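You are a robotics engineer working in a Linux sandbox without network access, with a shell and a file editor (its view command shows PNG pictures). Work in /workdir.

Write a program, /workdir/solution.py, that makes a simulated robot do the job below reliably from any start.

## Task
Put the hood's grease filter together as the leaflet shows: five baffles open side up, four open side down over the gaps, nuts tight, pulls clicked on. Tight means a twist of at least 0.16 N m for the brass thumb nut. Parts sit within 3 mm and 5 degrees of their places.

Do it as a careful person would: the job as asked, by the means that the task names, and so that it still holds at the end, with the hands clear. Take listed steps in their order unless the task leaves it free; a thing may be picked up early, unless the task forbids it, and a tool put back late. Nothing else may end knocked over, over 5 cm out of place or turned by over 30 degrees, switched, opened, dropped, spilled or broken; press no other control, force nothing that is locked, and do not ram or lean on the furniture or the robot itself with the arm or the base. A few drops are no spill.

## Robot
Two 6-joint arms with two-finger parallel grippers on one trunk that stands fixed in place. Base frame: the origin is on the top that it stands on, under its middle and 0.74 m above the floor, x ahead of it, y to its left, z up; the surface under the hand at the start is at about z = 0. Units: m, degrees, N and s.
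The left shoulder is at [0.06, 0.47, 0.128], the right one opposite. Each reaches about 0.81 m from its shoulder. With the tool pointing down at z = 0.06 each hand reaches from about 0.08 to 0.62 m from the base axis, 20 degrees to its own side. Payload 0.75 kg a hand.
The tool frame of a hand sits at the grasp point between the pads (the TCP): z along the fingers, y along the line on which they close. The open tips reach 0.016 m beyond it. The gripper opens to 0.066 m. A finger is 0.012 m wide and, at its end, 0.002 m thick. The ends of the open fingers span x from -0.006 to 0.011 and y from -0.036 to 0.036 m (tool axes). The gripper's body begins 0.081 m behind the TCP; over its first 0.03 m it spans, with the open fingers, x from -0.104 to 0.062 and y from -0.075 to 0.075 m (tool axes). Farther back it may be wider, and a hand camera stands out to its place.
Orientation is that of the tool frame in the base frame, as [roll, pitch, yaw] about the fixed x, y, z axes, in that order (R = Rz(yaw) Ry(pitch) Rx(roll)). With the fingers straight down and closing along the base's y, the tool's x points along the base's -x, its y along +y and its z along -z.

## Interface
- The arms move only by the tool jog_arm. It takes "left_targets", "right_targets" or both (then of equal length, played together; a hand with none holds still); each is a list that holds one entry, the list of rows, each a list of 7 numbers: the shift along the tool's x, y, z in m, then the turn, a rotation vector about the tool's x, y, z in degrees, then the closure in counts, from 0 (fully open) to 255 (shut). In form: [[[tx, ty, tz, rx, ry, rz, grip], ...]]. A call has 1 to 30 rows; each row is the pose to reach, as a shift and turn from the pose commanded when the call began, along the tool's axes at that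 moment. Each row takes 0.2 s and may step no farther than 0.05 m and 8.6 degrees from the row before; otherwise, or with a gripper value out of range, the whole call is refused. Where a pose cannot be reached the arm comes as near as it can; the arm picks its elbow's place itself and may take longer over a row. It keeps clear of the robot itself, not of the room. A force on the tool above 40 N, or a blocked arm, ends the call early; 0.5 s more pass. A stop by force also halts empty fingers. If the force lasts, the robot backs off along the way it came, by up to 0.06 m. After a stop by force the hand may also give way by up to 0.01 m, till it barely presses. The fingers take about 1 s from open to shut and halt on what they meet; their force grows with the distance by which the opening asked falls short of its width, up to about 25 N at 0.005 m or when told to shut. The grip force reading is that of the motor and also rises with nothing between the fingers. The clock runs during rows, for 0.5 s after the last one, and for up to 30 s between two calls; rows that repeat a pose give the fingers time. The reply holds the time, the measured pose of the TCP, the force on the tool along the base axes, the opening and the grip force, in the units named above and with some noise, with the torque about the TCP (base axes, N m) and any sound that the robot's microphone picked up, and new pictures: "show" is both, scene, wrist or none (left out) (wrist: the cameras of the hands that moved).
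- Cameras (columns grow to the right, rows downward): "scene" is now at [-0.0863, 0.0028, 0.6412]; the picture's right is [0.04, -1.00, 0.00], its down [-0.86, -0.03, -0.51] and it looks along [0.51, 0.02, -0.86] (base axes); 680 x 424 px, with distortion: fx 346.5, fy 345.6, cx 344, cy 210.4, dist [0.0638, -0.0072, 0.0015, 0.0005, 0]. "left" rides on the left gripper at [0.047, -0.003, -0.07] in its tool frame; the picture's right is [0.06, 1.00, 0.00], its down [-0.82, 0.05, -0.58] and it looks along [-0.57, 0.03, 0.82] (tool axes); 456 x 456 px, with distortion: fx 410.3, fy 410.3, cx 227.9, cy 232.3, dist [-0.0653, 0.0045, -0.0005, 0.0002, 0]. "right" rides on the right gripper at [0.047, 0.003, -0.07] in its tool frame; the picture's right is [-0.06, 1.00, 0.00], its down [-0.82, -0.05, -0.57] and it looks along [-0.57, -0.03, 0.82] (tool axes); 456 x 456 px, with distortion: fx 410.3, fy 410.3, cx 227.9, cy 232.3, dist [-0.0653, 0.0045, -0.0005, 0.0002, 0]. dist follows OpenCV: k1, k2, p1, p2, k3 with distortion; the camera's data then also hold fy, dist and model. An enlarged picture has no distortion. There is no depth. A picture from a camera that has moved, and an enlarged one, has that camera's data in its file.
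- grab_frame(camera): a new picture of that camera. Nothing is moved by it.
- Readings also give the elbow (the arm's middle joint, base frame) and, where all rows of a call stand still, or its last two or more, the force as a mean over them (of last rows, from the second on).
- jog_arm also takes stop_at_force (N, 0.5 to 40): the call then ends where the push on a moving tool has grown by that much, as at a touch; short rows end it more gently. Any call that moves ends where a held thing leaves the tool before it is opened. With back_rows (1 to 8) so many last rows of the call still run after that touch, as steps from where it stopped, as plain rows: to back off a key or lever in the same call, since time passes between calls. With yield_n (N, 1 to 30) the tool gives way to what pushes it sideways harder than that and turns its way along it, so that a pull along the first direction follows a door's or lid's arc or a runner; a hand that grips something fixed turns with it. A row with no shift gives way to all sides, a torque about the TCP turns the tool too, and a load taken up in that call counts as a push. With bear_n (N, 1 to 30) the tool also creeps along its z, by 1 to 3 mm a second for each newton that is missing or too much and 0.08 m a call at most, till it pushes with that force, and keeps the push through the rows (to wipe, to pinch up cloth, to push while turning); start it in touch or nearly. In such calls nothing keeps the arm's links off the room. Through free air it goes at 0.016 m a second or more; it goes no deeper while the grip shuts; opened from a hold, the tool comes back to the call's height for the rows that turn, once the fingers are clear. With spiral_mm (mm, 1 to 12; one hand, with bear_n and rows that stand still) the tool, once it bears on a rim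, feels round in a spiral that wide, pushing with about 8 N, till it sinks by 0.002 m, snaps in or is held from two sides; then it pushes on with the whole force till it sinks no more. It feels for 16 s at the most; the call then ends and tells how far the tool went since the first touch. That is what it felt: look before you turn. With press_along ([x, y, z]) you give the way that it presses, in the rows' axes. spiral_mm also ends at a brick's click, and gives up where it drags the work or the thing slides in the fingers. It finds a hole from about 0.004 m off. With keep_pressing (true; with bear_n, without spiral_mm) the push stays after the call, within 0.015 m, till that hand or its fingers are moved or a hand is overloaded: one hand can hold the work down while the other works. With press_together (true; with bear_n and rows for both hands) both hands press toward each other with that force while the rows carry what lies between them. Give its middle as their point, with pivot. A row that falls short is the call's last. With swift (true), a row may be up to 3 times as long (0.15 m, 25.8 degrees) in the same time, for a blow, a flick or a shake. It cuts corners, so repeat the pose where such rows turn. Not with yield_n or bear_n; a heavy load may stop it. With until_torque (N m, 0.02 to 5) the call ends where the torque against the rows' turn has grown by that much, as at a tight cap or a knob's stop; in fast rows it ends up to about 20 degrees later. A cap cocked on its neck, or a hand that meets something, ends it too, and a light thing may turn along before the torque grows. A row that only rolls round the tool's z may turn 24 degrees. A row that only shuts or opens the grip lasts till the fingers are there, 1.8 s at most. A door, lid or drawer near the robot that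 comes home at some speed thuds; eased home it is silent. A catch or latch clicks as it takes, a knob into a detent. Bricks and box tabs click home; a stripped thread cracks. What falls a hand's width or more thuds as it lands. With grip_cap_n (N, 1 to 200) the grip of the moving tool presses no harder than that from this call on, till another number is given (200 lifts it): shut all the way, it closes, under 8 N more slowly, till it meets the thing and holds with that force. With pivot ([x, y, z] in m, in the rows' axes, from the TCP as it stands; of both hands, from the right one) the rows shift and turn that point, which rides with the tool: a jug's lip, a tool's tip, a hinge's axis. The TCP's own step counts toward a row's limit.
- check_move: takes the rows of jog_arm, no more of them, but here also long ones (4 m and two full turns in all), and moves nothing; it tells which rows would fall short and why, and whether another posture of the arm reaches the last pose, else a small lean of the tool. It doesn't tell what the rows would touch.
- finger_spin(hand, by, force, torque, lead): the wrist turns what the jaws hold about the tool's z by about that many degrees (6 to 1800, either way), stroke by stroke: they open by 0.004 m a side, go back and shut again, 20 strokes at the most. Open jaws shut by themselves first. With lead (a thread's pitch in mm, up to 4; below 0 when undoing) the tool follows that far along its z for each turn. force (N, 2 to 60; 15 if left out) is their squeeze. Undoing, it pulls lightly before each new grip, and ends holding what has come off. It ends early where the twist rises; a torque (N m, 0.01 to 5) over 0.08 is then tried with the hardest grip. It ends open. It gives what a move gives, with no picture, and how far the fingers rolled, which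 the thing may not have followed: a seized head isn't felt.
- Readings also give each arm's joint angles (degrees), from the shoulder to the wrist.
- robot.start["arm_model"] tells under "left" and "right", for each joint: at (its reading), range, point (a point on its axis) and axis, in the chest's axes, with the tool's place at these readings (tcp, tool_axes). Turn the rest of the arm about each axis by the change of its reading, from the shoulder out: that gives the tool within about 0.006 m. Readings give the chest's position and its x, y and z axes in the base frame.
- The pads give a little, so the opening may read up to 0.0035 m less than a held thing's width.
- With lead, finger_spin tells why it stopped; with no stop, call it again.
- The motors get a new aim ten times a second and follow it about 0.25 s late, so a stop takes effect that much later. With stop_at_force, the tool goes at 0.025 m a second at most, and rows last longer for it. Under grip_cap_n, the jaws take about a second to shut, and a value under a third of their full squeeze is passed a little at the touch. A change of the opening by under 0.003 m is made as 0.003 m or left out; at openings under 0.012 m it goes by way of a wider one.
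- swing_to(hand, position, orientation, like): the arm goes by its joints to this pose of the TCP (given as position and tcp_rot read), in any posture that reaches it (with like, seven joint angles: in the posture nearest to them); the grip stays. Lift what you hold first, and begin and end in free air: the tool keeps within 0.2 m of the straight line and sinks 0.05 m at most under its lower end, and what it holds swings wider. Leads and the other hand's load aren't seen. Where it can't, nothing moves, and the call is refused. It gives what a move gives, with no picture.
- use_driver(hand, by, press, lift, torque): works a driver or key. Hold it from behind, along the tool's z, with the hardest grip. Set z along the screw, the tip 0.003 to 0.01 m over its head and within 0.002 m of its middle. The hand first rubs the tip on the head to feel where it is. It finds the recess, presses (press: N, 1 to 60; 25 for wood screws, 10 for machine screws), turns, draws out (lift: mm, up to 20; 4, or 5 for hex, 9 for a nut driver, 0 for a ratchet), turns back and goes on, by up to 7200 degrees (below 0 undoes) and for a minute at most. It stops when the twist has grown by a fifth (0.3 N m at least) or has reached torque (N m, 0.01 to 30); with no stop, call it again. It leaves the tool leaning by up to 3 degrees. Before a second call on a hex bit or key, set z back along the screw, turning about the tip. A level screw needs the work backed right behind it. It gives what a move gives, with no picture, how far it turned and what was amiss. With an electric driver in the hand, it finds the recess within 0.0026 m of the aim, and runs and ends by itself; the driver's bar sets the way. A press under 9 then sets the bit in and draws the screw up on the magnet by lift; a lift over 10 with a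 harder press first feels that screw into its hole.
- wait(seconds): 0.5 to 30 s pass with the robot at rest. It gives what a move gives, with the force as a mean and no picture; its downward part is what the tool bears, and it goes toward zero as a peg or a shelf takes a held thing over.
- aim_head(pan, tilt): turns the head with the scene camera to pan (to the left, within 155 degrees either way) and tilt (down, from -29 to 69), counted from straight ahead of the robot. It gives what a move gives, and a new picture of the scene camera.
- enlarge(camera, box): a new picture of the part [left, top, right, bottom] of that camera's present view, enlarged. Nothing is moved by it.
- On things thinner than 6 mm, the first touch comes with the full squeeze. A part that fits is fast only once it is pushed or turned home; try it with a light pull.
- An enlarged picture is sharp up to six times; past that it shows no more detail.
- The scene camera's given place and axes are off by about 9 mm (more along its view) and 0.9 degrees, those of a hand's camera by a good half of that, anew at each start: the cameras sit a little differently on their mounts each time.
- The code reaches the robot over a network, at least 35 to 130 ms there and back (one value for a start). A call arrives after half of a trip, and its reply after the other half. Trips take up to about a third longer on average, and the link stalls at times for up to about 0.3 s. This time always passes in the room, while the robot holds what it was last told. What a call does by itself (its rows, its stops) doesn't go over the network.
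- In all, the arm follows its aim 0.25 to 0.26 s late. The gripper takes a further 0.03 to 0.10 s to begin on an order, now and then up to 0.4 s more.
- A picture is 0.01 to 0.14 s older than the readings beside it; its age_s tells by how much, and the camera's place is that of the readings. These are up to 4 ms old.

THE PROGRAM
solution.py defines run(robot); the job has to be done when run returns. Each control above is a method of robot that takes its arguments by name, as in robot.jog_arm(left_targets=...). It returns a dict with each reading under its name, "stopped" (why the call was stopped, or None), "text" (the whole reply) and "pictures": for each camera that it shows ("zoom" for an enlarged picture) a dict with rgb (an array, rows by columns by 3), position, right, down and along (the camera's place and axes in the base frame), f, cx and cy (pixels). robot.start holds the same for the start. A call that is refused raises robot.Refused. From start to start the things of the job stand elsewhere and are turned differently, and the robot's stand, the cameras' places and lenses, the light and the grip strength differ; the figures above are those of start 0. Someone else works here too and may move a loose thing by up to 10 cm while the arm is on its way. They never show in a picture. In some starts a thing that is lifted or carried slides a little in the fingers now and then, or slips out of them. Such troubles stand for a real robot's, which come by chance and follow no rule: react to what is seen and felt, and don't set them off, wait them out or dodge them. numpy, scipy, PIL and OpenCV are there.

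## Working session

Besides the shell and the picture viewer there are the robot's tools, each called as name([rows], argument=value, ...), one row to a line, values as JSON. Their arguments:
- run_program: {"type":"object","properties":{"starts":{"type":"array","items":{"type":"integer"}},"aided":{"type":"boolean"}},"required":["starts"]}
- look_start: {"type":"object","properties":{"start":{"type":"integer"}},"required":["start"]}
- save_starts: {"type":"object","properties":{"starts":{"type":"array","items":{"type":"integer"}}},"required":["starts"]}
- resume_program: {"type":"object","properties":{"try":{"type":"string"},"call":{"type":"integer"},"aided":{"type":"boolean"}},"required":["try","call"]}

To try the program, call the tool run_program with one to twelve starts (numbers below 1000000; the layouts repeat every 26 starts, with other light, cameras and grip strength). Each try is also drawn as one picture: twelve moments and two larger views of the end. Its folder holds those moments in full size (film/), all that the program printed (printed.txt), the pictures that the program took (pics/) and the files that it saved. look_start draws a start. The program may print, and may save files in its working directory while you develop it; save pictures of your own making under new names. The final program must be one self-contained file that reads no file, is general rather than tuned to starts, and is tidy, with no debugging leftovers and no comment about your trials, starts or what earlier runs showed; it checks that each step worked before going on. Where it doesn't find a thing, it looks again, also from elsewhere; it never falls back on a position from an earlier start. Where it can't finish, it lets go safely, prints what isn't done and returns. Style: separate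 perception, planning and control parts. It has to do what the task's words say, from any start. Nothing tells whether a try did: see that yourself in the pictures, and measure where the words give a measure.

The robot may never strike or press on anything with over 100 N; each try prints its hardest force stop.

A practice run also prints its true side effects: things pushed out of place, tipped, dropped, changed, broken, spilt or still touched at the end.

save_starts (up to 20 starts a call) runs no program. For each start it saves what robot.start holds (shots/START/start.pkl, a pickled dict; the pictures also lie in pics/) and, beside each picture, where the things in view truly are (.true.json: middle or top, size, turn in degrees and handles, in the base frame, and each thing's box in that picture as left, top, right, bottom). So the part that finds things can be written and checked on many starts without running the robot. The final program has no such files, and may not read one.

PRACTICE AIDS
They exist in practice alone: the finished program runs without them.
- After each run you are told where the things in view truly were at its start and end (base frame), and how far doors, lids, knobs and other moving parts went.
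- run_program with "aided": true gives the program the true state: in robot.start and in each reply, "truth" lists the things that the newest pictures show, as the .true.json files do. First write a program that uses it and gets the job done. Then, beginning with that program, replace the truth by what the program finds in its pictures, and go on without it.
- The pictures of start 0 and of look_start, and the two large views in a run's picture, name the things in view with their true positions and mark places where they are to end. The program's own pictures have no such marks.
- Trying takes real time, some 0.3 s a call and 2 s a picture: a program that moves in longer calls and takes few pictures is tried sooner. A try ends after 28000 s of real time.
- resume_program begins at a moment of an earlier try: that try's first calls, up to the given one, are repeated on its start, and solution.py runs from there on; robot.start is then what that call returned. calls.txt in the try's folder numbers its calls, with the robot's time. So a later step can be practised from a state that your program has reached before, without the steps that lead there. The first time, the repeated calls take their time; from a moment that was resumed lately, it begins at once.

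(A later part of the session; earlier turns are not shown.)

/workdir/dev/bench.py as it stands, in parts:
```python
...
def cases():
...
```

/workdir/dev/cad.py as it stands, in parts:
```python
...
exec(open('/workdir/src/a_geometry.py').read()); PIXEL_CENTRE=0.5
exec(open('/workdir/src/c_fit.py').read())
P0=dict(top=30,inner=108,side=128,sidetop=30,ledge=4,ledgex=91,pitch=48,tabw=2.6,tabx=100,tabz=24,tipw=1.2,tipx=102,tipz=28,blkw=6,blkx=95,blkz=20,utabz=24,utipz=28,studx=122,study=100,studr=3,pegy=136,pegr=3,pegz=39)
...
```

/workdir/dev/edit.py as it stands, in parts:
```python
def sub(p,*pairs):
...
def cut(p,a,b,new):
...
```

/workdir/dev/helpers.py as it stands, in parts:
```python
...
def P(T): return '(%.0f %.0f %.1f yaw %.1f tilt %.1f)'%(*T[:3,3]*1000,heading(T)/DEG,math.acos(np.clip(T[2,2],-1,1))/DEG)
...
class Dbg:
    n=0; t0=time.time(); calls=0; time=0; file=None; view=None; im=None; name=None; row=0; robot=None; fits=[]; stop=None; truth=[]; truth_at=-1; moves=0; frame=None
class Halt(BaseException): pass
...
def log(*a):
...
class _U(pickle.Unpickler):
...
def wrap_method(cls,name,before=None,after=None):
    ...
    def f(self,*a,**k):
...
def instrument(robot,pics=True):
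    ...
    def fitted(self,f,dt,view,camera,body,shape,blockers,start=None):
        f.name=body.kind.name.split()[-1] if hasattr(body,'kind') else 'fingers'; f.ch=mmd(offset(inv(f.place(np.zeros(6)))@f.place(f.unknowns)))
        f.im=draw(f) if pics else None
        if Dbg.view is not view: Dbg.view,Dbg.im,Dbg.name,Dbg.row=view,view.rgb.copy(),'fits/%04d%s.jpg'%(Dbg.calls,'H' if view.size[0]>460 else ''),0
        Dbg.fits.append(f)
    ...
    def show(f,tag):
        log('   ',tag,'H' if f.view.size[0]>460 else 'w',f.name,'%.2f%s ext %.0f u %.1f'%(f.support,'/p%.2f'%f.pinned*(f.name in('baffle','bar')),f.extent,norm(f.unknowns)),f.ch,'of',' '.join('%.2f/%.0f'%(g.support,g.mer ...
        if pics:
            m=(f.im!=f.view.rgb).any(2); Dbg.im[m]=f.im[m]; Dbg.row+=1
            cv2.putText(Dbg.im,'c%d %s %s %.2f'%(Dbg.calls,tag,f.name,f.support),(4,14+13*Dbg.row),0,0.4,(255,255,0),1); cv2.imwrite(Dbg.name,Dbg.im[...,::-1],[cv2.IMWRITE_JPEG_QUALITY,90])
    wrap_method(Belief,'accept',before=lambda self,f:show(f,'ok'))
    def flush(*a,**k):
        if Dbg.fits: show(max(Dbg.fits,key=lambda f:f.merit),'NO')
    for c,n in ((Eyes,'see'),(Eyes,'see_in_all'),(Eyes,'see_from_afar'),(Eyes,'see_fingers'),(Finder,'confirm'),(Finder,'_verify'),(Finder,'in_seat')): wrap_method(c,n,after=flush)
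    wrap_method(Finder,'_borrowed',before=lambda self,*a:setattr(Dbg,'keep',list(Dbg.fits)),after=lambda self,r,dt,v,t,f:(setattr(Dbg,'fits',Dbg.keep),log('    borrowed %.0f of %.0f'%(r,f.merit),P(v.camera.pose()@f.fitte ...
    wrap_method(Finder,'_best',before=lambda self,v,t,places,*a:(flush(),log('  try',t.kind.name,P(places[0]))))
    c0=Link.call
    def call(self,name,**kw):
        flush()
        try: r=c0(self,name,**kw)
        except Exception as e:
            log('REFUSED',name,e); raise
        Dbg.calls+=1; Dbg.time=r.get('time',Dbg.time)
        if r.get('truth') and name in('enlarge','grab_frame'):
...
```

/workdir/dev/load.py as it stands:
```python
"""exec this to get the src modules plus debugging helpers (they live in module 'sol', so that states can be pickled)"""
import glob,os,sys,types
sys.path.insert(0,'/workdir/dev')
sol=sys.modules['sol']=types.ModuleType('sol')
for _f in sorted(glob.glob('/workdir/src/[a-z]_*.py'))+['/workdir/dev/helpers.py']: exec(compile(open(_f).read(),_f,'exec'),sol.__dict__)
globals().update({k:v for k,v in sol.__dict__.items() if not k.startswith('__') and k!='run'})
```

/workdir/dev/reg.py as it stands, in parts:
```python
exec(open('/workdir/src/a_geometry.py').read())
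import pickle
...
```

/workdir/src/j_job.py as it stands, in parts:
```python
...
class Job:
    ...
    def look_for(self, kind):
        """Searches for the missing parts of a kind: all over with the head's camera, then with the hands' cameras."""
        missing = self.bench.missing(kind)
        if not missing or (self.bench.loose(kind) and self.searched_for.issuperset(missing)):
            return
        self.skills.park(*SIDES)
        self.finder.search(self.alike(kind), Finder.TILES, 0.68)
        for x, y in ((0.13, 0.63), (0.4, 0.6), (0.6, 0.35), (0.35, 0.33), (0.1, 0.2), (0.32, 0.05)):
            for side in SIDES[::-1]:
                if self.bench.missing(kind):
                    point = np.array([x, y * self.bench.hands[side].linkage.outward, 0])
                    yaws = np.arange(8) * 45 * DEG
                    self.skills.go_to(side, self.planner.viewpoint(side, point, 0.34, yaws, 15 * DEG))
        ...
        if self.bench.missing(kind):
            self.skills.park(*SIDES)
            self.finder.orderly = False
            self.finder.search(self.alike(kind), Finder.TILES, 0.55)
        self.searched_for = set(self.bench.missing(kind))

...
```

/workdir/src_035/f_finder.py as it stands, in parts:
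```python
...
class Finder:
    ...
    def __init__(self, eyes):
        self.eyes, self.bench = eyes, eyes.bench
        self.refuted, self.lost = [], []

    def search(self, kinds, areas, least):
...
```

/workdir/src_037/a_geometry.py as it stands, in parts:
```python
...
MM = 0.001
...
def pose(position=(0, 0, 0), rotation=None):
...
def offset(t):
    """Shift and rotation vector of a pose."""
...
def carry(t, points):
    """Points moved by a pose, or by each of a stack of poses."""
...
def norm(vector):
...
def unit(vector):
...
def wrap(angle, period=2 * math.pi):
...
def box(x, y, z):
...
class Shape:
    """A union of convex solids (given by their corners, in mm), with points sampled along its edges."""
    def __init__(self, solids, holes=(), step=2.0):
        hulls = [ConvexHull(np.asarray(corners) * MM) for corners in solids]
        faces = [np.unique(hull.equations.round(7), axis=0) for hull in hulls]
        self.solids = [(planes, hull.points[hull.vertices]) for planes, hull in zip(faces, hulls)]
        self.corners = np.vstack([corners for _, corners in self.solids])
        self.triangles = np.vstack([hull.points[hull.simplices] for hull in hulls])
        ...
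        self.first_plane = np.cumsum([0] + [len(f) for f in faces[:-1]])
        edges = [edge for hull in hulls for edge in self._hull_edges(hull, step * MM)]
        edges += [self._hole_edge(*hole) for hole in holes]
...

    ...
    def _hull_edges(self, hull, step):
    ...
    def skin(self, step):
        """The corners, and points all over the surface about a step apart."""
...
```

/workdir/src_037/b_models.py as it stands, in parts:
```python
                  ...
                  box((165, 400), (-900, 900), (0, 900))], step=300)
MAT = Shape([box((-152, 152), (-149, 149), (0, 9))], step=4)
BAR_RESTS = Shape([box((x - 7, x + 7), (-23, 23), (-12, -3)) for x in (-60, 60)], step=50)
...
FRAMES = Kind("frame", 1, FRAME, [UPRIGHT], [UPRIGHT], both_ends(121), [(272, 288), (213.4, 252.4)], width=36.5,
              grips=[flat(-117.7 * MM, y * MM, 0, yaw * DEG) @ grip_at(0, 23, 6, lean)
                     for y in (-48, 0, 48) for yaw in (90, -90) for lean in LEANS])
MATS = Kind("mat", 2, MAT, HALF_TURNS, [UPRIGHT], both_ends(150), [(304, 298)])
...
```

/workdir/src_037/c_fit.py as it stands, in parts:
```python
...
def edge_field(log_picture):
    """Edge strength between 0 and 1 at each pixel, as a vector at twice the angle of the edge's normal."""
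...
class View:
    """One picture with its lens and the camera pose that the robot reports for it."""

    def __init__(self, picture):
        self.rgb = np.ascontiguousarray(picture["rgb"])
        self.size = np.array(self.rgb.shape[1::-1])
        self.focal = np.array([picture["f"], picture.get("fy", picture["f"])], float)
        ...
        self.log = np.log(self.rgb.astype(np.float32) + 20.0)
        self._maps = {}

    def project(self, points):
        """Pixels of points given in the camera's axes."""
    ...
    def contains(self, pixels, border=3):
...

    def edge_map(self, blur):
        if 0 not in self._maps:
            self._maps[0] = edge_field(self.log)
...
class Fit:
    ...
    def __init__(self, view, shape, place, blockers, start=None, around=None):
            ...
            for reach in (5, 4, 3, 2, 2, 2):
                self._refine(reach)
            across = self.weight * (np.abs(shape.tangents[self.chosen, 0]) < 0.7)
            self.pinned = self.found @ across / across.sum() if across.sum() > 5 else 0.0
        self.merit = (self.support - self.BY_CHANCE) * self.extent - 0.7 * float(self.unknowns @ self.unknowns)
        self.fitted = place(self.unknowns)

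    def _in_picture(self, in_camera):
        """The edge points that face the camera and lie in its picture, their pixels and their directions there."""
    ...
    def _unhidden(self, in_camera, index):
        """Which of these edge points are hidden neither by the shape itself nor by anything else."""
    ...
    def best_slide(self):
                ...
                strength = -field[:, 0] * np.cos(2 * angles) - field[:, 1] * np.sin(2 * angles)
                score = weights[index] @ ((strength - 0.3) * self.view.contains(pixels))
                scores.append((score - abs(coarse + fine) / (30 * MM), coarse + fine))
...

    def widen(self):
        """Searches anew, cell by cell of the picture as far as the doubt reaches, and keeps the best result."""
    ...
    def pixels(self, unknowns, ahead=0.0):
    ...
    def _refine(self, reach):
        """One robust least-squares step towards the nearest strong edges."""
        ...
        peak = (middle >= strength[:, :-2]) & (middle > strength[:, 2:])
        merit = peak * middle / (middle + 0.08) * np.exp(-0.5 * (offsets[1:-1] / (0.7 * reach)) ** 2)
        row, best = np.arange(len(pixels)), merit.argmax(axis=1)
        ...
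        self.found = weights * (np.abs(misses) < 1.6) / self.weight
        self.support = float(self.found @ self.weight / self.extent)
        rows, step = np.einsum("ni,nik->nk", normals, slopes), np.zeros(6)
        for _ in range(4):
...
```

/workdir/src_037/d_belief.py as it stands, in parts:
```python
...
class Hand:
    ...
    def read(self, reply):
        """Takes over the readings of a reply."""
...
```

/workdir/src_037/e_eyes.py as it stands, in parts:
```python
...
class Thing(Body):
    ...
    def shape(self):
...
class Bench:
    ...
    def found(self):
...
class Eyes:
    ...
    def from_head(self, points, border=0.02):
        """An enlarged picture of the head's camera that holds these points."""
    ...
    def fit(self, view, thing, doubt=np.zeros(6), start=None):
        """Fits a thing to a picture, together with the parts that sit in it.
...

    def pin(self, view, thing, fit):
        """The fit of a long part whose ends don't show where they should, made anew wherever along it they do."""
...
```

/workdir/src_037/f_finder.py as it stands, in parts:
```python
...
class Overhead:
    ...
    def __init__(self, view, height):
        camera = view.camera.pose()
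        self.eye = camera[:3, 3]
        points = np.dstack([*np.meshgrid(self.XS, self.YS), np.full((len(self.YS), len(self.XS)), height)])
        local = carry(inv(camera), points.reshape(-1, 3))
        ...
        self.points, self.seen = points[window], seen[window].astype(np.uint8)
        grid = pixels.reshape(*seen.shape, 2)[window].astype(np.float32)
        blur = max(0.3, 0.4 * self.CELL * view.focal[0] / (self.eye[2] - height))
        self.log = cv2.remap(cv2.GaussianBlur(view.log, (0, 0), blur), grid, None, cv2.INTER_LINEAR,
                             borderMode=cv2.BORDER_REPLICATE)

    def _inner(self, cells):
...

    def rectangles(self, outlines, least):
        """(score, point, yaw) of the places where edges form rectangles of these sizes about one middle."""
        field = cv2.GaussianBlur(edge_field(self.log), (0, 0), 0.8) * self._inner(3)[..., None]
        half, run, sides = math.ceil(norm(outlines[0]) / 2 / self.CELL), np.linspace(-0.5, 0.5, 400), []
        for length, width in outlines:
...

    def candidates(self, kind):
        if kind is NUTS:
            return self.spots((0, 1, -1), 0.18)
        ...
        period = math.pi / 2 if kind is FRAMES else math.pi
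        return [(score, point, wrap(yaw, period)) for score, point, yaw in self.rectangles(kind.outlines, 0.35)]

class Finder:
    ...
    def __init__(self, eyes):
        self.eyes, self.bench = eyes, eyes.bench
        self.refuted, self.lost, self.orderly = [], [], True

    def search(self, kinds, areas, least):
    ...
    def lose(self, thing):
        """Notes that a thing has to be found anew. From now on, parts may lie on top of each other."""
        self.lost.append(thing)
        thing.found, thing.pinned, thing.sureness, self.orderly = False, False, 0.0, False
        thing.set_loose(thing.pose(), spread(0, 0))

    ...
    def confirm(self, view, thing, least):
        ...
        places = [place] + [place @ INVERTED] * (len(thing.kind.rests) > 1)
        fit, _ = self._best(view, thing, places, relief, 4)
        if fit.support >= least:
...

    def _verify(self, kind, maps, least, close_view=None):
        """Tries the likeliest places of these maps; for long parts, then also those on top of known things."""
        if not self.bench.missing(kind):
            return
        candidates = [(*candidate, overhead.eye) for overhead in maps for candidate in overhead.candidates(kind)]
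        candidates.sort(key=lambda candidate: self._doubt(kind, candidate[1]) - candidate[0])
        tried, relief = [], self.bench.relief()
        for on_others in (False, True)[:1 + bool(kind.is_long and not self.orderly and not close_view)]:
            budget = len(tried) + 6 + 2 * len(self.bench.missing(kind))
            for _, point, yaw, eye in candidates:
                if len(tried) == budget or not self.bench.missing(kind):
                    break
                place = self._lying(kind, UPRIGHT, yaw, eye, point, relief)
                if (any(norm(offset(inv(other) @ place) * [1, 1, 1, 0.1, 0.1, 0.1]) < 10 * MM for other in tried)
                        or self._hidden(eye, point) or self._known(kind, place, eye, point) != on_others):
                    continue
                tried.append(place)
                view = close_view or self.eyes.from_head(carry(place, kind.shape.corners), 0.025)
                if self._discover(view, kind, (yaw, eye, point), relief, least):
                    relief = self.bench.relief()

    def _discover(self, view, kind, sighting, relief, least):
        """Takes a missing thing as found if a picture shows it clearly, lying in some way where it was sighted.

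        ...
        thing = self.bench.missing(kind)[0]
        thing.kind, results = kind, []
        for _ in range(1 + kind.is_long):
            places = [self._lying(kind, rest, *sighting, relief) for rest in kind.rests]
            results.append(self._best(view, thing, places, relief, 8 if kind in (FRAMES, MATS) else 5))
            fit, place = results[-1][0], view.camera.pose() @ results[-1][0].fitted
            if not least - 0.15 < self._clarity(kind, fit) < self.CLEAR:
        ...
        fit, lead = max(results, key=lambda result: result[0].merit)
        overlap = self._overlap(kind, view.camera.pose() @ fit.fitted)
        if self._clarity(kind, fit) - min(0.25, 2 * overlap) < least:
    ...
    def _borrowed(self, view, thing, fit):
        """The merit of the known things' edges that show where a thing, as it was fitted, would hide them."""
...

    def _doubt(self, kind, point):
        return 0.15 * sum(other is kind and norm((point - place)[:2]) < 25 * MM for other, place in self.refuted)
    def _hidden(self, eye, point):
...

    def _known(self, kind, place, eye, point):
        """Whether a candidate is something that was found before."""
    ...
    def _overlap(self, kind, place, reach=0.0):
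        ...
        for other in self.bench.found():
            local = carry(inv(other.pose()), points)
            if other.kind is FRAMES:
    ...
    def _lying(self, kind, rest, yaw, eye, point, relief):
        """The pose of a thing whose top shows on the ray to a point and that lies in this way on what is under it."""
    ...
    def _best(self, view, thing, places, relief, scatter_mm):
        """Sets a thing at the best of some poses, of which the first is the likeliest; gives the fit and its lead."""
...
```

```bash
cd /workdir/dev; cat > /tmp/x.py <<'EOF'
from edit import *
sub('a_geometry.py',
("        faces = [np.unique(hull.equations.round(7), axis=0) for hull in hulls]\n",
 "        faces = [np.unique(hull.equations.round(7), axis=0) for hull in hulls]\n        self.step = step * MM\n"),
("self._hull_edges(hull, step * MM)]","self._hull_edges(hull, self.step)]"))
sub('b_models.py',
("MAT = Shape([box((-152, 152), (-149, 149), (0, 9))], step=4)",
 "MAT = Shape([box((-152, 152), (-149, 149), (0, 8.7)), box((-146.5, 146.5), (-143.5, 143.5), (0, 9))], step=4)"))
sub('c_fit.py',
('''    """One picture with its lens and the camera pose that the robot reports for it."""
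''','''    """One picture with its lens and the camera pose that the robot reports for it.

    Edges count only where its mask `free` is set.
    """
'''),
('''        self._maps = {}

''','''        self.free, self._maps = np.ones(self.rgb.shape[:2], np.uint8), {}

    def masked(self, free):
        view = copy.copy(self)
        view.free, view._maps = free, {0: self.edge_map(0) * free[..., None]}
        return view

'''),
('''    def edge_map(self, blur):
''','''    def is_free(self, pixels):
        cells = pixels.round().clip(0, self.size - 1).astype(int)
        return self.free[cells[..., 1], cells[..., 0]] > 0

    def edge_map(self, blur):
'''),
('''                self._refine(reach)
            across''','''                self._refine(reach)
            masked = ~view.is_free(self.pixels(self.unknowns))
            self.found[masked], self.weight[masked] = self.BY_CHANCE, 0.3 * self.weight[masked]
            self.extent = float(self.weight.sum())
            self.support = float(self.found @ self.weight / self.extent)
            across'''),
('''((strength - 0.3) * self.view.contains(pixels))''','''((strength - 0.3) * self.view.contains(pixels) * self.view.is_free(pixels))'''),
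('''    def widen(self):''','''    def blank(self, mask):
        """Clears a mask along all the edges of the fitted shape that show."""
        index, _, _ = self._in_picture(self.fitted)
        index = index[self._unhidden(self.fitted, index)]
        if len(index):
            points, half = self.shape.points[index], self.shape.tangents[index] * self.shape.step / 2
            lines = np.stack([self.view.project(carry(self.fitted, points + s * half)) for s in (1, -1)], axis=1)
            width = 2 + 1.5 * MM * self.view.focal[0] / np.median(carry(self.fitted, points)[:, 2])
            cv2.polylines(mask, (16 * lines).astype(np.int32), False, 0, round(width), shift=4)

    def widen(self):'''),
('''        merit = peak * middle''','''        peak &= self.view.is_free(pixels[:, None] + offsets[1:-1, None] * normals[:, None])
        merit = peak * middle'''),
('''        self.support = float(self.found @ self.weight / self.extent)
        rows, step''','''        rows, step'''),
)
sub('e_eyes.py',
('''    def pin(self, view, thing, fit):''','''    def bare(self, view, thing):
        """For a long part, the picture without the edges of the other things, which could pass for its own."""
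        if not thing.kind.is_long:
            return view
        free, found, thing.found = view.free.copy(), thing.found, False
        for other in self.bench.found():
            if not other.parent:
                self.fit(view, other).blank(free)
        thing.found = found
        return view.masked(free)

    def pin(self, view, thing, fit):'''))
sub('f_finder.py',
('''        fit, _ = self._best(view, thing, places, relief, 4)''','''        fit, _ = self._best(self.eyes.bare(view, thing), thing, places, relief, 4)'''),
('''        thing.kind, results = kind, []
        for _ in range(1 + kind.is_long):
            places = [self._lying(kind, rest, *sighting, relief) for rest in kind.rests]
            results.append(self._best(view, thing, places, relief, 8 if kind in (FRAMES, MATS) else 5))''',
'''        thing.kind, results = kind, []
        bare = self.eyes.bare(view, thing)
        for _ in range(1 + kind.is_long):
            places = [self._lying(kind, rest, *sighting, relief) for rest in kind.rests]
            results.append(self._best(bare, thing, places, relief, 5 if kind.is_round else 8))'''),
)
EOF
PYTHONPATH=. python3 /tmp/x.py; grep -n "_borrowed" -r ../src | head; python3 - <<'EOF'
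exec(open('/workdir/dev/bench.py').read().split("if __name__")[0])
for n,c in enumerate(cases()):
    if c[3]=='survey' or n>42: print(n,c, end='; ')
EOF
```

```text
../src/f_finder.py:190:        if kind.is_long and self._borrowed(view, thing, fit) > 0.4 * fit.merit:
../src/f_finder.py:201:    def _borrowed(self, view, thing, fit):
43 ('037_start142', 273, 298, 'baffle'); 44 ('037_start155', 122, 130, 'baffle'); 45 ('037_start155', 191, 199, 'baffle'); 46 ('035_start110', 29, 68, 'survey'); 47 ('035_start112', 31, 71, 'survey'); 48 ('035_start113', 31, 61, 'survey'); 49 ('035_start114', 30, 78, 'survey'); 50 ('035_start116', 30, 63, 'survey'); 51 ('035_start119', 30, 71, 'survey'); 52 ('035_start120', 30, 74, 'survey'); 53 ('035_start121', 33, 76, 'survey'); 54 ('035_start122', 30, 87, 'survey'); 55 ('035_start126', 31, 66, 'survey'); 56 ('035_start127', 29, 60, 'survey'); 57 ('035_start129', 32, 71, 'survey'); 58 ('037_start131', 31, 64, 'survey'); 59 ('037_start134', 31, 68, 'survey'); 60 ('037_start137', 31, 62, 'survey'); 61 ('037_start139', 34, 66, 'survey'); 62 ('037_start141', 31, 69, 'survey'); 63 ('037_start142', 29, 76, 'survey'); 64 ('037_start151', 31, 99, 'survey'); 65 ('037_start155', 32, 73, 'survey'); 
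```

```bash
cd /workdir/dev; python3 bench.py 43 -v 2>&1 | cut -c1-170 | grep -v "misfit" | tail -70
```

```text
[1 0s]     ok H frame 0.83 ext 287 u 0.4 [ 0.  0. -0. -0.  0. -0.] of 0.83/129 0.81/114 (#0)
[2 0s]     NO H frame 0.79 ext 270 u 0.3 [ 0. -0. -0. -0.  0. -0.] of 0.79/110 0.00/-0 0.00/-0 0.00/-0 0.00/-0 0.62/7 0.00/-0 0.00/-0 0.00/-0 0.00/-0 0.00/-0 0.00/-0 0.00
[2 0s]   try baffle (327 152 11.0 yaw 1.3 tilt 0.1)
[2 0s]     NO H baffle 0.30/p0.47 ext 45 u 1.7 [-5.4 -5.7  0.1  0.6 -0.8  0.3] of 0.28/-10 0.30/-5 (#1)
[4 0s]     NO H frame 0.75 ext 260 u 0.4 [ 0.  0. -0. -0. -0. -0.] of 0.75/96 0.00/-0 0.94/22 0.00/-0 0.73/18 0.00/-0 0.94/49 0.95/50 0.00/-0 0.00/-0 0.00/-0 0.00/-0 0.00
[4 0s]   try baffle (317 -82 44.0 yaw 2.0 tilt 4.7)
[5 0s]     NO H frame 0.78 ext 238 u 0.6 [-0.  0.  0. -0.  0.  0.] of 0.18/-16 0.29/-12 0.36/-5 0.32/-6 0.40/1 0.39/0 0.22/-18 0.35/-3 0.34/-4 0.78/95 0.86/5 0.00/-0 0.96
[5 0s]   try baffle (418 224 7.0 yaw 0.0 tilt 0.0)
[6 0s]     NO H frame 0.80 ext 241 u 0.6 [ 0.  0. -0.  0. -0. -0.] of 0.25/-15 0.32/-5 0.30/-10 0.23/-19 0.23/-13 0.29/-10 0.80/101 0.80/5 0.93/27 0.00/-0 0.75/10 0.00/-0
[6 0s]   try baffle (393 -83 38.0 yaw 0.0 tilt 4.4)
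[7 0s]     NO H frame 0.79 ext 233 u 0.9 [-0.1  0.   0.  -0.   0.   0. ] of 0.27/-12 0.34/-4 0.30/-9 0.36/-6 0.42/-2 0.33/-10 0.31/-6 0.79/95 0.00/-1 0.00/-0 0.97/22 0.00
[7 0s]   try baffle (370 224 7.0 yaw 0.0 tilt 0.0)
[8 0s]     NO H frame 0.77 ext 238 u 0.5 [ 0.  0. -0. -0. -0. -0.] of 0.28/-11 0.22/-11 0.30/-9 0.25/-17 0.22/-14 0.31/-8 0.77/93 0.00/-0 0.00/-0 0.00/-0 0.74/22 0.00/-0 
[8 0s]   try baffle (275 -83 39.0 yaw 0.0 tilt 4.1)
[9 0s]     NO H frame 0.81 ext 242 u 0.3 [-0.  0. -0. -0.  0.  0.] of 0.30/-10 0.25/-11 0.26/-13 0.31/-10 0.29/-9 0.32/-9 0.81/104 0.00/-0 0.00/-0 0.00/-0 0.00/-0 0.61/9 
[9 0s]   try baffle (314 223 7.0 yaw 0.0 tilt 0.0)
[10 0s]     NO H frame 0.82 ext 231 u 0.5 [-0.  0.  0. -0. -0.  0.] of 0.25/-14 0.25/-9 0.31/-9 0.31/-15 0.16/-15 0.31/-8 0.82/100 1.00/5 0.00/-0 0.98/29 0.00/-0 0.49/-1 
[10 0s]   try baffle (396 224 7.0 yaw 0.0 tilt 0.0)
[11 0s]     NO H frame 0.79 ext 252 u 0.5 [-0.  0.  0. -0.  0.  0.] of 0.26/-13 0.29/-9 0.30/-9 0.21/-21 0.26/-13 0.31/-8 0.79/103 0.00/-0 0.00/-0 0.00/-1 0.00/-0 0.57/7 
[11 0s]   try baffle (340 223 7.0 yaw 0.0 tilt 0.0)
[12 0s]     NO H frame 0.80 ext 287 u 0.8 [-0.   0.1  0.  -0.   0.  -0. ] of 0.28/-11 0.25/-9 0.32/-9 0.23/-18 0.19/-11 0.31/-9 0.80/120 0.00/-0 0.93/15 0.00/-0 0.67/14 0
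[12 0s]   try baffle (311 -127 30.0 yaw -2.0 tilt 0.0)
[13 0s]     NO H baffle 0.93/p0.93 ext 93 u 0.3 [-0.  0. -0. -0.  0.  0.] of 0.30/-11 0.32/-8 0.28/-19 0.34/-6 0.38/-5 0.23/-7 0.35/-5 0.32/-7 0.00/-0 0.00/-0 0.00/-0 0.9
[13 0s]   try baffle (311 444 30.0 yaw 0.0 tilt 0.0)
[14 0s]     NO H frame 0.81 ext 254 u 0.7 [ 0.  0. -0. -0. -0. -0.] of 0.31/-8 0.39/0 0.39/0 0.36/-3 0.38/-1 0.40/-1 0.35/-5 0.36/-2 0.35/-3 0.40/-0 0.41/2 0.81/109 0.00/
[14 0s]   try baffle (349 -125 30.0 yaw 0.0 tilt 0.0)
[15 0s]     NO H frame 0.75 ext 223 u 0.4 [-0.  0. -0. -0.  0. -0.] of 0.29/-11 0.31/-8 0.33/-9 0.31/-9 0.39/-3 0.31/-4 0.23/-12 0.75/83 0.00/-0 0.00/-0 0.00/-0 0.00/-0 0
[15 0s]   try baffle (270 88 27.0 yaw -6.0 tilt 8.9)
[15 0s]     NO H baffle 0.83/p0.73 ext 114 u 0.7 [ 0.5  0.9  0.4  0.7 -1.2  1.3] of 0.82/48 0.83/50 0.56/12 0.54/8 0.63/20 0.64/22 0.74/27 0.73/26 0.58/13 0.58/13 0.59/13
[15 0s]   try baffle (285 90 28.0 yaw -4.7 tilt 6.3)
[15 0s]     borrowed -2 of 51 (279 88 29.1 yaw -5.5 tilt 3.1) 0.1s
[15 0s]     ok H baffle 0.85/p0.88 ext 111 u 1.5 [-5.1 -2.8  0.6  0.2 -3.2 -0.8] of 0.85/51 0.66/21 0.63/20 (#0)
43 037_start142 273 baffle views 15 16s (279 88 29.1 yaw -5.5 tilt 3.1) err [ 1.  1. -3.] tilt 3/4 ok
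```

```bash
cd /workdir/dev; cat > /tmp/x.py <<'EOF'
from edit import *
sub('f_finder.py',
('''        self.eye = camera[:3, 3]
''','''        self.view, self.eye = view, camera[:3, 3]
'''),
('''        grid = pixels.reshape(*seen.shape, 2)[window].astype(np.float32)
''','''        self.grid = pixels.reshape(*seen.shape, 2)[window].astype(np.float32)
'''),
('''(0, 0), blur), grid, None, cv2.INTER_LINEAR,
                             borderMode''','''(0, 0), blur), self.grid, None, cv2.INTER_LINEAR,
                             borderMode'''),
('''    def rectangles(self, outlines, least):
        """(score, point, yaw) of the places where edges form rectangles of these sizes about one middle."""
        field = cv2.GaussianBlur(edge_field(self.log), (0, 0), 0.8) * self._inner(3)[..., None]
''','''    def rectangles(self, outlines, least, free):
        """(score, point, yaw) of the places where edges form rectangles of these sizes about one middle.

        Edges count little where the picture's mask isn't `free`.
        """
        free = cv2.erode(cv2.remap(free, self.grid, None, cv2.INTER_NEAREST), np.ones((3, 3), np.uint8))
        field = edge_field(self.log) * np.where(free, 1, np.float32(0.2))[..., None]
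        field = cv2.GaussianBlur(field, (0, 0), 0.8) * self._inner(3)[..., None]
'''),
('''    def candidates(self, kind):
''','''    def candidates(self, kind, free):
'''),
('''        return [(score, point, wrap(yaw, period)) for score, point, yaw in self.rectangles(kind.outlines, 0.35)]''',
'''        found = self.rectangles(kind.outlines, 0.2 if kind.is_long else 0.35, free)
        return [(score, point, wrap(yaw, period)) for score, point, yaw in found]'''),
('''        self.refuted, self.lost, self.orderly = [], [], True
''','''        self.refuted, self.lost = [], []
'''),
('''        """Notes that a thing has to be found anew. From now on, parts may lie on top of each other."""
        self.lost.append(thing)
        thing.found, thing.pinned, thing.sureness, self.orderly = False, False, 0.0, False
''','''        """Notes that a thing has to be found anew."""
        self.lost.append(thing)
        thing.found, thing.pinned, thing.sureness = False, False, 0.0
'''),
('''        if kind.is_long and self._borrowed(view, thing, fit) > 0.4 * fit.merit:
            return False
''',''),
('''        bare = self.eyes.bare(view, thing)
''','''        view = self.eyes.bare(view, thing)
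'''),
('self._best(bare, thing','self._best(view, thing'),
)
cut('f_finder.py','    def _verify(','    def _discover(','''    def _verify(self, kind, maps, least, close_view=None):
        """Tries the likeliest places of these maps, and lists them anew as long as that finds things."""
        tried, known = [], None
        while self.bench.missing(kind) and known != self.bench.found():
            known, relief, missing = self.bench.found(), self.bench.relief(), self.bench.missing(kind)
            candidates = [(*candidate, overhead.eye) for overhead in maps
                          for candidate in overhead.candidates(kind, self.eyes.bare(overhead.view, missing[0]).free)]
            candidates.sort(key=lambda candidate: self._doubt(kind, candidate[1]) - candidate[0])
            budget = len(tried) + 6 + 2 * len(missing)
            for _, point, yaw, eye in candidates:
                if len(tried) == budget or not self.bench.missing(kind):
                    break
                place = self._lying(kind, UPRIGHT, yaw, eye, point, relief)
                others = [other for other in self.bench.found() if not (kind.is_long and other in known)]
                if (any(norm(offset(inv(other) @ place) * [1, 1, 1, 0.1, 0.1, 0.1]) < 10 * MM for other in tried)
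                        or self._hidden(eye, point) or self._among(others, kind, place, eye, point)):
                    continue
                tried.append(place)
                view = close_view or self.eyes.from_head(carry(place, kind.shape.corners), 0.025)
                if self._discover(view, kind, (yaw, eye, point), relief, least):
                    relief = self.bench.relief()

''')
cut('f_finder.py','    def _borrowed(','    def _doubt(','')
cut('f_finder.py','    def _known(','            local = carry(inv(other.pose()), points)','''    def _among(self, others, kind, place, eye, point):
        """Whether a candidate is one of these things."""
        if kind.is_round:
            ray = unit(point - eye)
            return any(norm(np.cross(other.pose()[:3, 3] - eye, ray)) < 13 * MM
                       for other in others if other.kind.is_round)
        return self._overlap(others, kind, place, 20 * MM) > (0.2 if kind.is_long else 0.4)

    @staticmethod
    def _overlap(others, kind, place, reach=0.0):
        """The largest share of a thing at this pose that lies within another, or at most `reach` above it."""
        points, shares = carry(place, kind.shape.skin(8 * MM) * [0.97, 0.9, 0.7]), [0.0]
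        for other in others:
''')
sub('f_finder.py',('self._overlap(kind, view.camera.pose() @ fit.fitted)','self._overlap(self.bench.found(), kind, view.camera.pose() @ fit.fitted)'))
sub('j_job.py',('''            self.finder.orderly = False
''',''))
sub('/workdir/dev/helpers.py',
('''    wrap_method(Finder,'_borrowed',before=lambda self,*a:setattr(Dbg,'keep',list(Dbg.fits)),after=lambda self,r,dt,v,t,f:(setattr(Dbg,'fits',Dbg.keep),log('    borrowed %.0f of %.0f'%(r,f.merit),P(v.camera.pose()@f.fitted),'%.1fs'%dt)))
''','''    wrap_method(Eyes,'bare',before=lambda self,*a:(flush(),setattr(Dbg,'quiet',True)),after=lambda *a:(setattr(Dbg,'fits',[]),setattr(Dbg,'quiet',False)))
'''),
("        f.name=body.kind.name","        if Dbg.quiet: return\n        f.name=body.kind.name"),
("    n=0; t0=time.time();","    quiet=False; n=0; t0=time.time();"),
("        if Dbg.view is not view: Dbg.view,Dbg.im,Dbg.name,Dbg.row=view,","        if Dbg.view is not view.rgb: Dbg.view,Dbg.im,Dbg.name,Dbg.row=view.rgb,"),
)
EOF
PYTHONPATH=. python3 /tmp/x.py; python3 bench.py 43 45 40 21 -v 2>&1 | cut -c1-150 | grep -v "misfit" | tail -70
```

```text
[14 0s]   try baffle (455 277 25.0 yaw 90.0 tilt 0.0)
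[14 0s]     NO H baffle 0.72/p0.58 ext 87 u 2.8 [  0.7  15.4   0.7 -12.7  -0.1   0.4] of 0.43/0 0.44/2 0.54/10 0.54/11 0.47/-1 0.57/12 0.65/9 0.63/9 0
[14 0s]   try baffle (470 291 30.0 yaw 89.7 tilt 0.4)
[15 0s]     NO H baffle 0.75/p0.63 ext 83 u 1.9 [  0.1   0.1  -0.1 -12.7  -1.8   0.1] of 0.46/2 0.45/1 0.54/10 0.47/3 0.48/-6 0.62/3 0.62/11 0.63/12 0
[15 0s]   try baffle (473 -80 60.0 yaw 90.0 tilt 10.1)
[16 0s]     NO H baffle 0.72/p0.34 ext 86 u 3.9 [ 0.3 23.1  2.3 -2.   5.8  5.8] of 0.21/-16 0.57/3 0.58/3 0.49/-4 0.46/-0 0.63/6 0.64/6 0.71/18 0.72/1
[16 0s]   try baffle (473 111 60.0 yaw 90.0 tilt 19.4)
[17 0s]     NO H baffle 0.66/p0.00 ext 83 u 4.6 [ -3.1  12.2   0.9 -14.    4.1  13. ] of 0.26/-11 0.34/-18 0.47/-6 0.59/-1 0.36/-4 0.34/-6 0.38/-17 0.
[17 0s]   try baffle (381 88 42.0 yaw -2.0 tilt 1.1)
[17 0s]     NO H baffle 0.76/p0.69 ext 65 u 2.0 [-0.3 11.8  0.3  9.3  1.4  0.3] of 0.68/17 0.76/22 0.62/12 0.62/13 0.52/2 0.57/9 0.42/-2 0.48/5 0.39/-
[17 0s]   try baffle (375 101 34.0 yaw -1.6 tilt 6.9)
[18 0s]     NO H baffle 0.71/p0.57 ext 70 u 1.4 [ 0.5 -0.2  0.4  9.3 -0.9 -1.2] of 0.66/17 0.71/22 0.58/12 0.59/14 0.55/3 0.56/5 0.56/8 0.51/4 0.42/-1
[18 0s]   try baffle (404 186 16.0 yaw 0.0 tilt 0.0)
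[19 0s]     NO H baffle 0.29/p0.31 ext 57 u 2.3 [-12.2  -6.9   0.2  13.2   0.7   0.6] of 0.22/-14 0.29/-9 0.15/-18 0.14/-33 0.12/-26 0.15/-20 (#1)
[19 0s]   try baffle (299 89 43.0 yaw -2.0 tilt 1.6)
[19 0s]     NO H baffle 0.68/p0.51 ext 61 u 2.2 [ 7.  13.   2.   9.3  0.2  0.7] of 0.74/10 0.68/15 0.32/-9 0.17/-15 0.31/-11 0.14/-21 0.25/-9 (#1)
[19 0s]   try baffle (352 102 44.0 yaw -0.8 tilt 0.1)
[19 0s]     NO H baffle 0.75/p0.63 ext 56 u 1.4 [ 1.7 -1.8 -0.1  9.4  0.2 -0.7] of 0.71/17 0.75/19 0.64/12 0.68/15 0.47/-2 0.48/-1 0.39/-2 0.43/0 0.46
21 037_start137 345 baffle views 19 28s MISSING
[1 0s]     ok H frame 0.81 ext 290 u 0.3 [ 0.  -0.1 -0.   0.  -0.   0. ] of 0.81/126 0.81/125 (#0)
[2 0s]   try baffle (338 121 17.0 yaw -0.5 tilt 179.9)
[2 0s]     NO H baffle 0.30/p0.23 ext 55 u 3.5 [  0.2 -13.4  -2.8  -1.3  -1.2   0.2] of 0.30/-13 0.33/-14 (#0)
[4 0s]   try baffle (546 -38 10.0 yaw 88.0 tilt 2.0)
[5 0s]     NO H baffle 0.76/p0.29 ext 85 u 2.4 [ 3.2  8.4 -8.1 12.6  1.6 -0.7] of 0.37/-3 0.35/-6 0.30/-7 0.76/28 0.77/28 0.48/4 0.44/-1 0.67/17 0.69/
[5 0s]   try baffle (546 173 10.0 yaw -88.0 tilt 2.4)
[6 0s]     NO H baffle 0.77/p0.00 ext 81 u 2.5 [  0.6  -6.1  -9.7 -12.8   1.3  -0.7] of 0.24/-18 0.40/-0 0.38/-2 0.38/-4 0.39/-2 0.77/23 0.77/28 0.60/
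[6 0s]   try baffle (547 71 10.0 yaw 90.0 tilt 1.4)
[7 0s]     NO H baffle 0.74/p0.00 ext 83 u 2.4 [ 0.1  6.1 -9.8 12.8 -0.   0.1] of 0.32/-7 0.41/0 0.41/0 0.74/25 0.74/26 0.38/-2 0.33/-8 0.52/9 0.53/9 
[7 0s]   try baffle (508 8 7.0 yaw 90.0 tilt 0.0)
[8 0s]     NO H baffle 0.74/p0.00 ext 83 u 3.5 [ 0.7 -9.4 13.2 13.2 -5.9  3. ] of 0.33/-6 0.31/-5 0.75/18 0.74/21 0.35/-7 0.39/-4 0.24/-13 0.58/-0 0.5
[8 0s]   try baffle (403 239 34.0 yaw -2.0 tilt 14.4)
[9 0s]     NO H baffle 0.39/p0.50 ext 63 u 2.7 [-0.5 -8.8 -4.6 14.3 -2.   4.7] of 0.26/-18 0.28/-11 0.25/-17 0.24/-15 0.35/-8 0.39/-5 0.23/-13 (#5)
[9 0s]   try baffle (300 245 24.0 yaw 0.0 tilt 9.0)
[10 0s]     NO H baffle 0.24/p0.23 ext 67 u 2.1 [14.6 -6.1 -5.3  5.4 -3.1  1.7] of 0.24/-18 0.23/-18 0.27/-18 0.25/-18 0.24/-13 0.16/-32 (#4)
[10 0s]   try baffle (420 217 7.0 yaw -2.0 tilt 0.0)
[11 0s]     NO H baffle 0.20/p0.22 ext 89 u 0.7 [ 4.4 -4.4 -0.   0.   0.  -0.8] of 0.15/-32 0.20/-17 0.18/-27 0.24/-22 0.17/-21 0.17/-23 (#1)
[11 0s]   try baffle (366 250 33.0 yaw -8.0 tilt 9.6)
[11 0s]     NO H baffle 0.46/p0.30 ext 97 u 1.8 [-1.8  5.3  1.3 -1.2  2.6 -3.8] of 0.34/-7 0.36/-5 0.36/-5 0.41/0 0.46/5 0.33/-14 0.34/-6 0.45/2 0.42/
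[12 0s]   try baffle (511 6 16.0 yaw 82.0 tilt 0.0)
[13 0s]     NO H baffle 0.77/p0.00 ext 81 u 4.7 [  3.1  24.9  -0.2 -16.7  -4.   -5.2] of 0.07/-26 0.43/-4 0.50/0 0.52/3 0.64/10 0.50/-2 0.58/-0 0.67/1
[13 0s]   try baffle (500 -34 28.0 yaw -84.0 tilt 6.6)
[14 0s]     NO H baffle 0.68/p0.19 ext 92 u 3.7 [ 0.7 21.4  2.4 11.7  1.9 -2.7] of 0.40/-12 0.51/-4 0.19/-21 0.42/-6 0.68/18 0.44/1 0.45/3 0.53/7 0.59
[14 0s]   try baffle (510 166 29.0 yaw 90.0 tilt 7.1)
[15 0s]     NO H baffle 0.65/p0.22 ext 52 u 2.4 [ 0.3  3.5 -7.   7.1  5.6 -2.1] of 0.17/-16 0.48/1 0.49/4 0.49/2 0.65/10 0.59/8 0.53/3 0.49/1 0.49/6 0
[15 0s]   try baffle (510 -34 28.0 yaw 88.0 tilt 6.6)
[16 0s]     NO H baffle 0.79/p0.43 ext 44 u 1.9 [-0.7  4.6 -6.9  6.7 -3.6  1.1] of 0.19/-16 0.52/9 0.48/5 0.55/7 0.79/16 0.60/9 0.60/10 0.51/3 0.51/9 
[16 0s]   try baffle (479 162 49.0 yaw 82.0 tilt 3.5)
[17 0s]     NO H baffle 0.68/p0.29 ext 93 u 4.7 [-14.6  23.   -1.  -11.9  -6.1  -7.4] of 0.15/-24 0.50/-4 0.48/-5 0.47/-2 0.56/4 0.53/-5 0.54/-5 0.68/
[17 0s]   try baffle (494 127 34.0 yaw -82.0 tilt 10.6)
[17 0s]     NO H baffle 0.77/p0.36 ext 84 u 3.8 [-0.1 21.5  0.7 16.8  3.   2.2] of 0.43/-1 0.50/5 0.28/-11 0.77/20 0.77/23 0.40/0 0.45/4 0.53/5 0.57/1
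[17 0s]   try baffle (541 155 39.0 yaw -78.2 tilt 7.8)
[18 0s]     NO H baffle 0.44/p0.74 ext 95 u 5.4 [  0.9  -4.   -1.9 -17.   14.5   5.7] of 0.27/-37 0.27/-15 0.31/-25 0.40/-19 0.44/-15 0.23/-27 0.24/-2
[18 0s]   try baffle (204 332 16.0 yaw 90.0 tilt 0.0)
[19 0s]     NO H baffle 0.25/p0.19 ext 48 u 2.1 [25.8  7.  -0.6  2.6  0.1 -0.1] of 0.21/-17 0.20/-20 0.06/-32 0.17/-16 0.25/-9 0.20/-24 (#4)
[19 0s]   try baffle (511 69 16.0 yaw -80.0 tilt 0.0)
[19 0s]     NO H baffle 0.60/p0.04 ext 54 u 2.6 [-1.4  0.2  1.2 -6.1 -7.8 -1.7] of 0.34/-17 0.28/-13 0.38/-10 0.47/-4 0.41/-3 0.42/-2 0.58/7 0.60/7 0.
40 037_start141 452 baffle views 19 28s MISSING
[1 0s]     ok H frame 0.83 ext 287 u 0.4 [ 0.  0. -0. -0.  0. -0.] of 0.83/129 0.81/114 (#0)
[2 0s]   try baffle (327 152 11.0 yaw 1.3 tilt 0.1)
[2 0s]     NO H baffle 0.30/p0.47 ext 45 u 1.7 [-5.4 -5.7  0.1  0.6 -0.8  0.3] of 0.28/-10 0.30/-5 (#1)
[4 0s]   try baffle (261 88 28.0 yaw -6.0 tilt 10.6)
[5 0s]     NO H baffle 0.83/p0.74 ext 110 u 1.4 [14.5  1.6  3.1  0.6 -2.7  1.3] of 0.83/48 0.81/48 0.61/19 0.64/22 (#0)
[5 0s]   try baffle (272 88 27.0 yaw -6.0 tilt 8.9)
[5 0s]     ok H baffle 0.88/p0.89 ext 111 u 1.8 [ 7.   0.2  3.6  0.2 -5.7  0.5] of 0.88/53 0.68/27 0.60/11 (#0)
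43 037_start142 273 baffle views 5 4s (279 88 29.5 yaw -5.5 tilt 3.2) err [ 1.  1. -2.] tilt 3/4 ok
[1 0s]     ok H frame 0.87 ext 282 u 0.3 [-0. -0.  0. -0.  0. -0.] of 0.87/138 (#0)
[2 0s]     ok H baffle 0.63/p0.57 ext 93 u 0.8 [ 0.  -0.  -0.2 -0.1  0.2  1.1] of 0.43/4 0.40/-4 0.63/23 0.64/18 (#2)
[4 0s]   try baffle (242 -137 30.0 yaw -10.0 tilt 0.3)
[4 0s]     ok H baffle 0.83/p0.81 ext 86 u 2.0 [19.2  6.3  6.3 -0.8 -0.4  0.8] of 0.37/-3 0.34/-4 0.45/5 0.43/2 0.63/27 0.64/29 0.47/7 0.44/-2 0.54/10
45 037_start155 191 baffle views 4 4s (254 -140 28.3 yaw -10.6 tilt 152.8) err [-5. -2.  5.] tilt 153/152 ok
```

```bash
cd /workdir/dev; python3 bench.py 40 -v > /tmp/o.txt 2>&1; ls /tmp/b/fits | tr '\n' ' '; python3 - <<'EOF'
import cv2,numpy as np
ims=[cv2.imread('/tmp/b/fits/%04dH.jpg'%k) for k in (1,5,9,12)]
cv2.imwrite('/workdir/a.png',np.vstack([np.hstack(ims[:2]),np.hstack(ims[2:])]))
EOF
```

```text
0001H.jpg 0002H.jpg 0004H.jpg 0005H.jpg 0006H.jpg 0007H.jpg 0008H.jpg 0009H.jpg 0010H.jpg 0011H.jpg 0012H.jpg 0013H.jpg 0014H.jpg 0015H.jpg 0016H.jpg 0017H.jpg 0018H.jpg 0019H.jpg 
```

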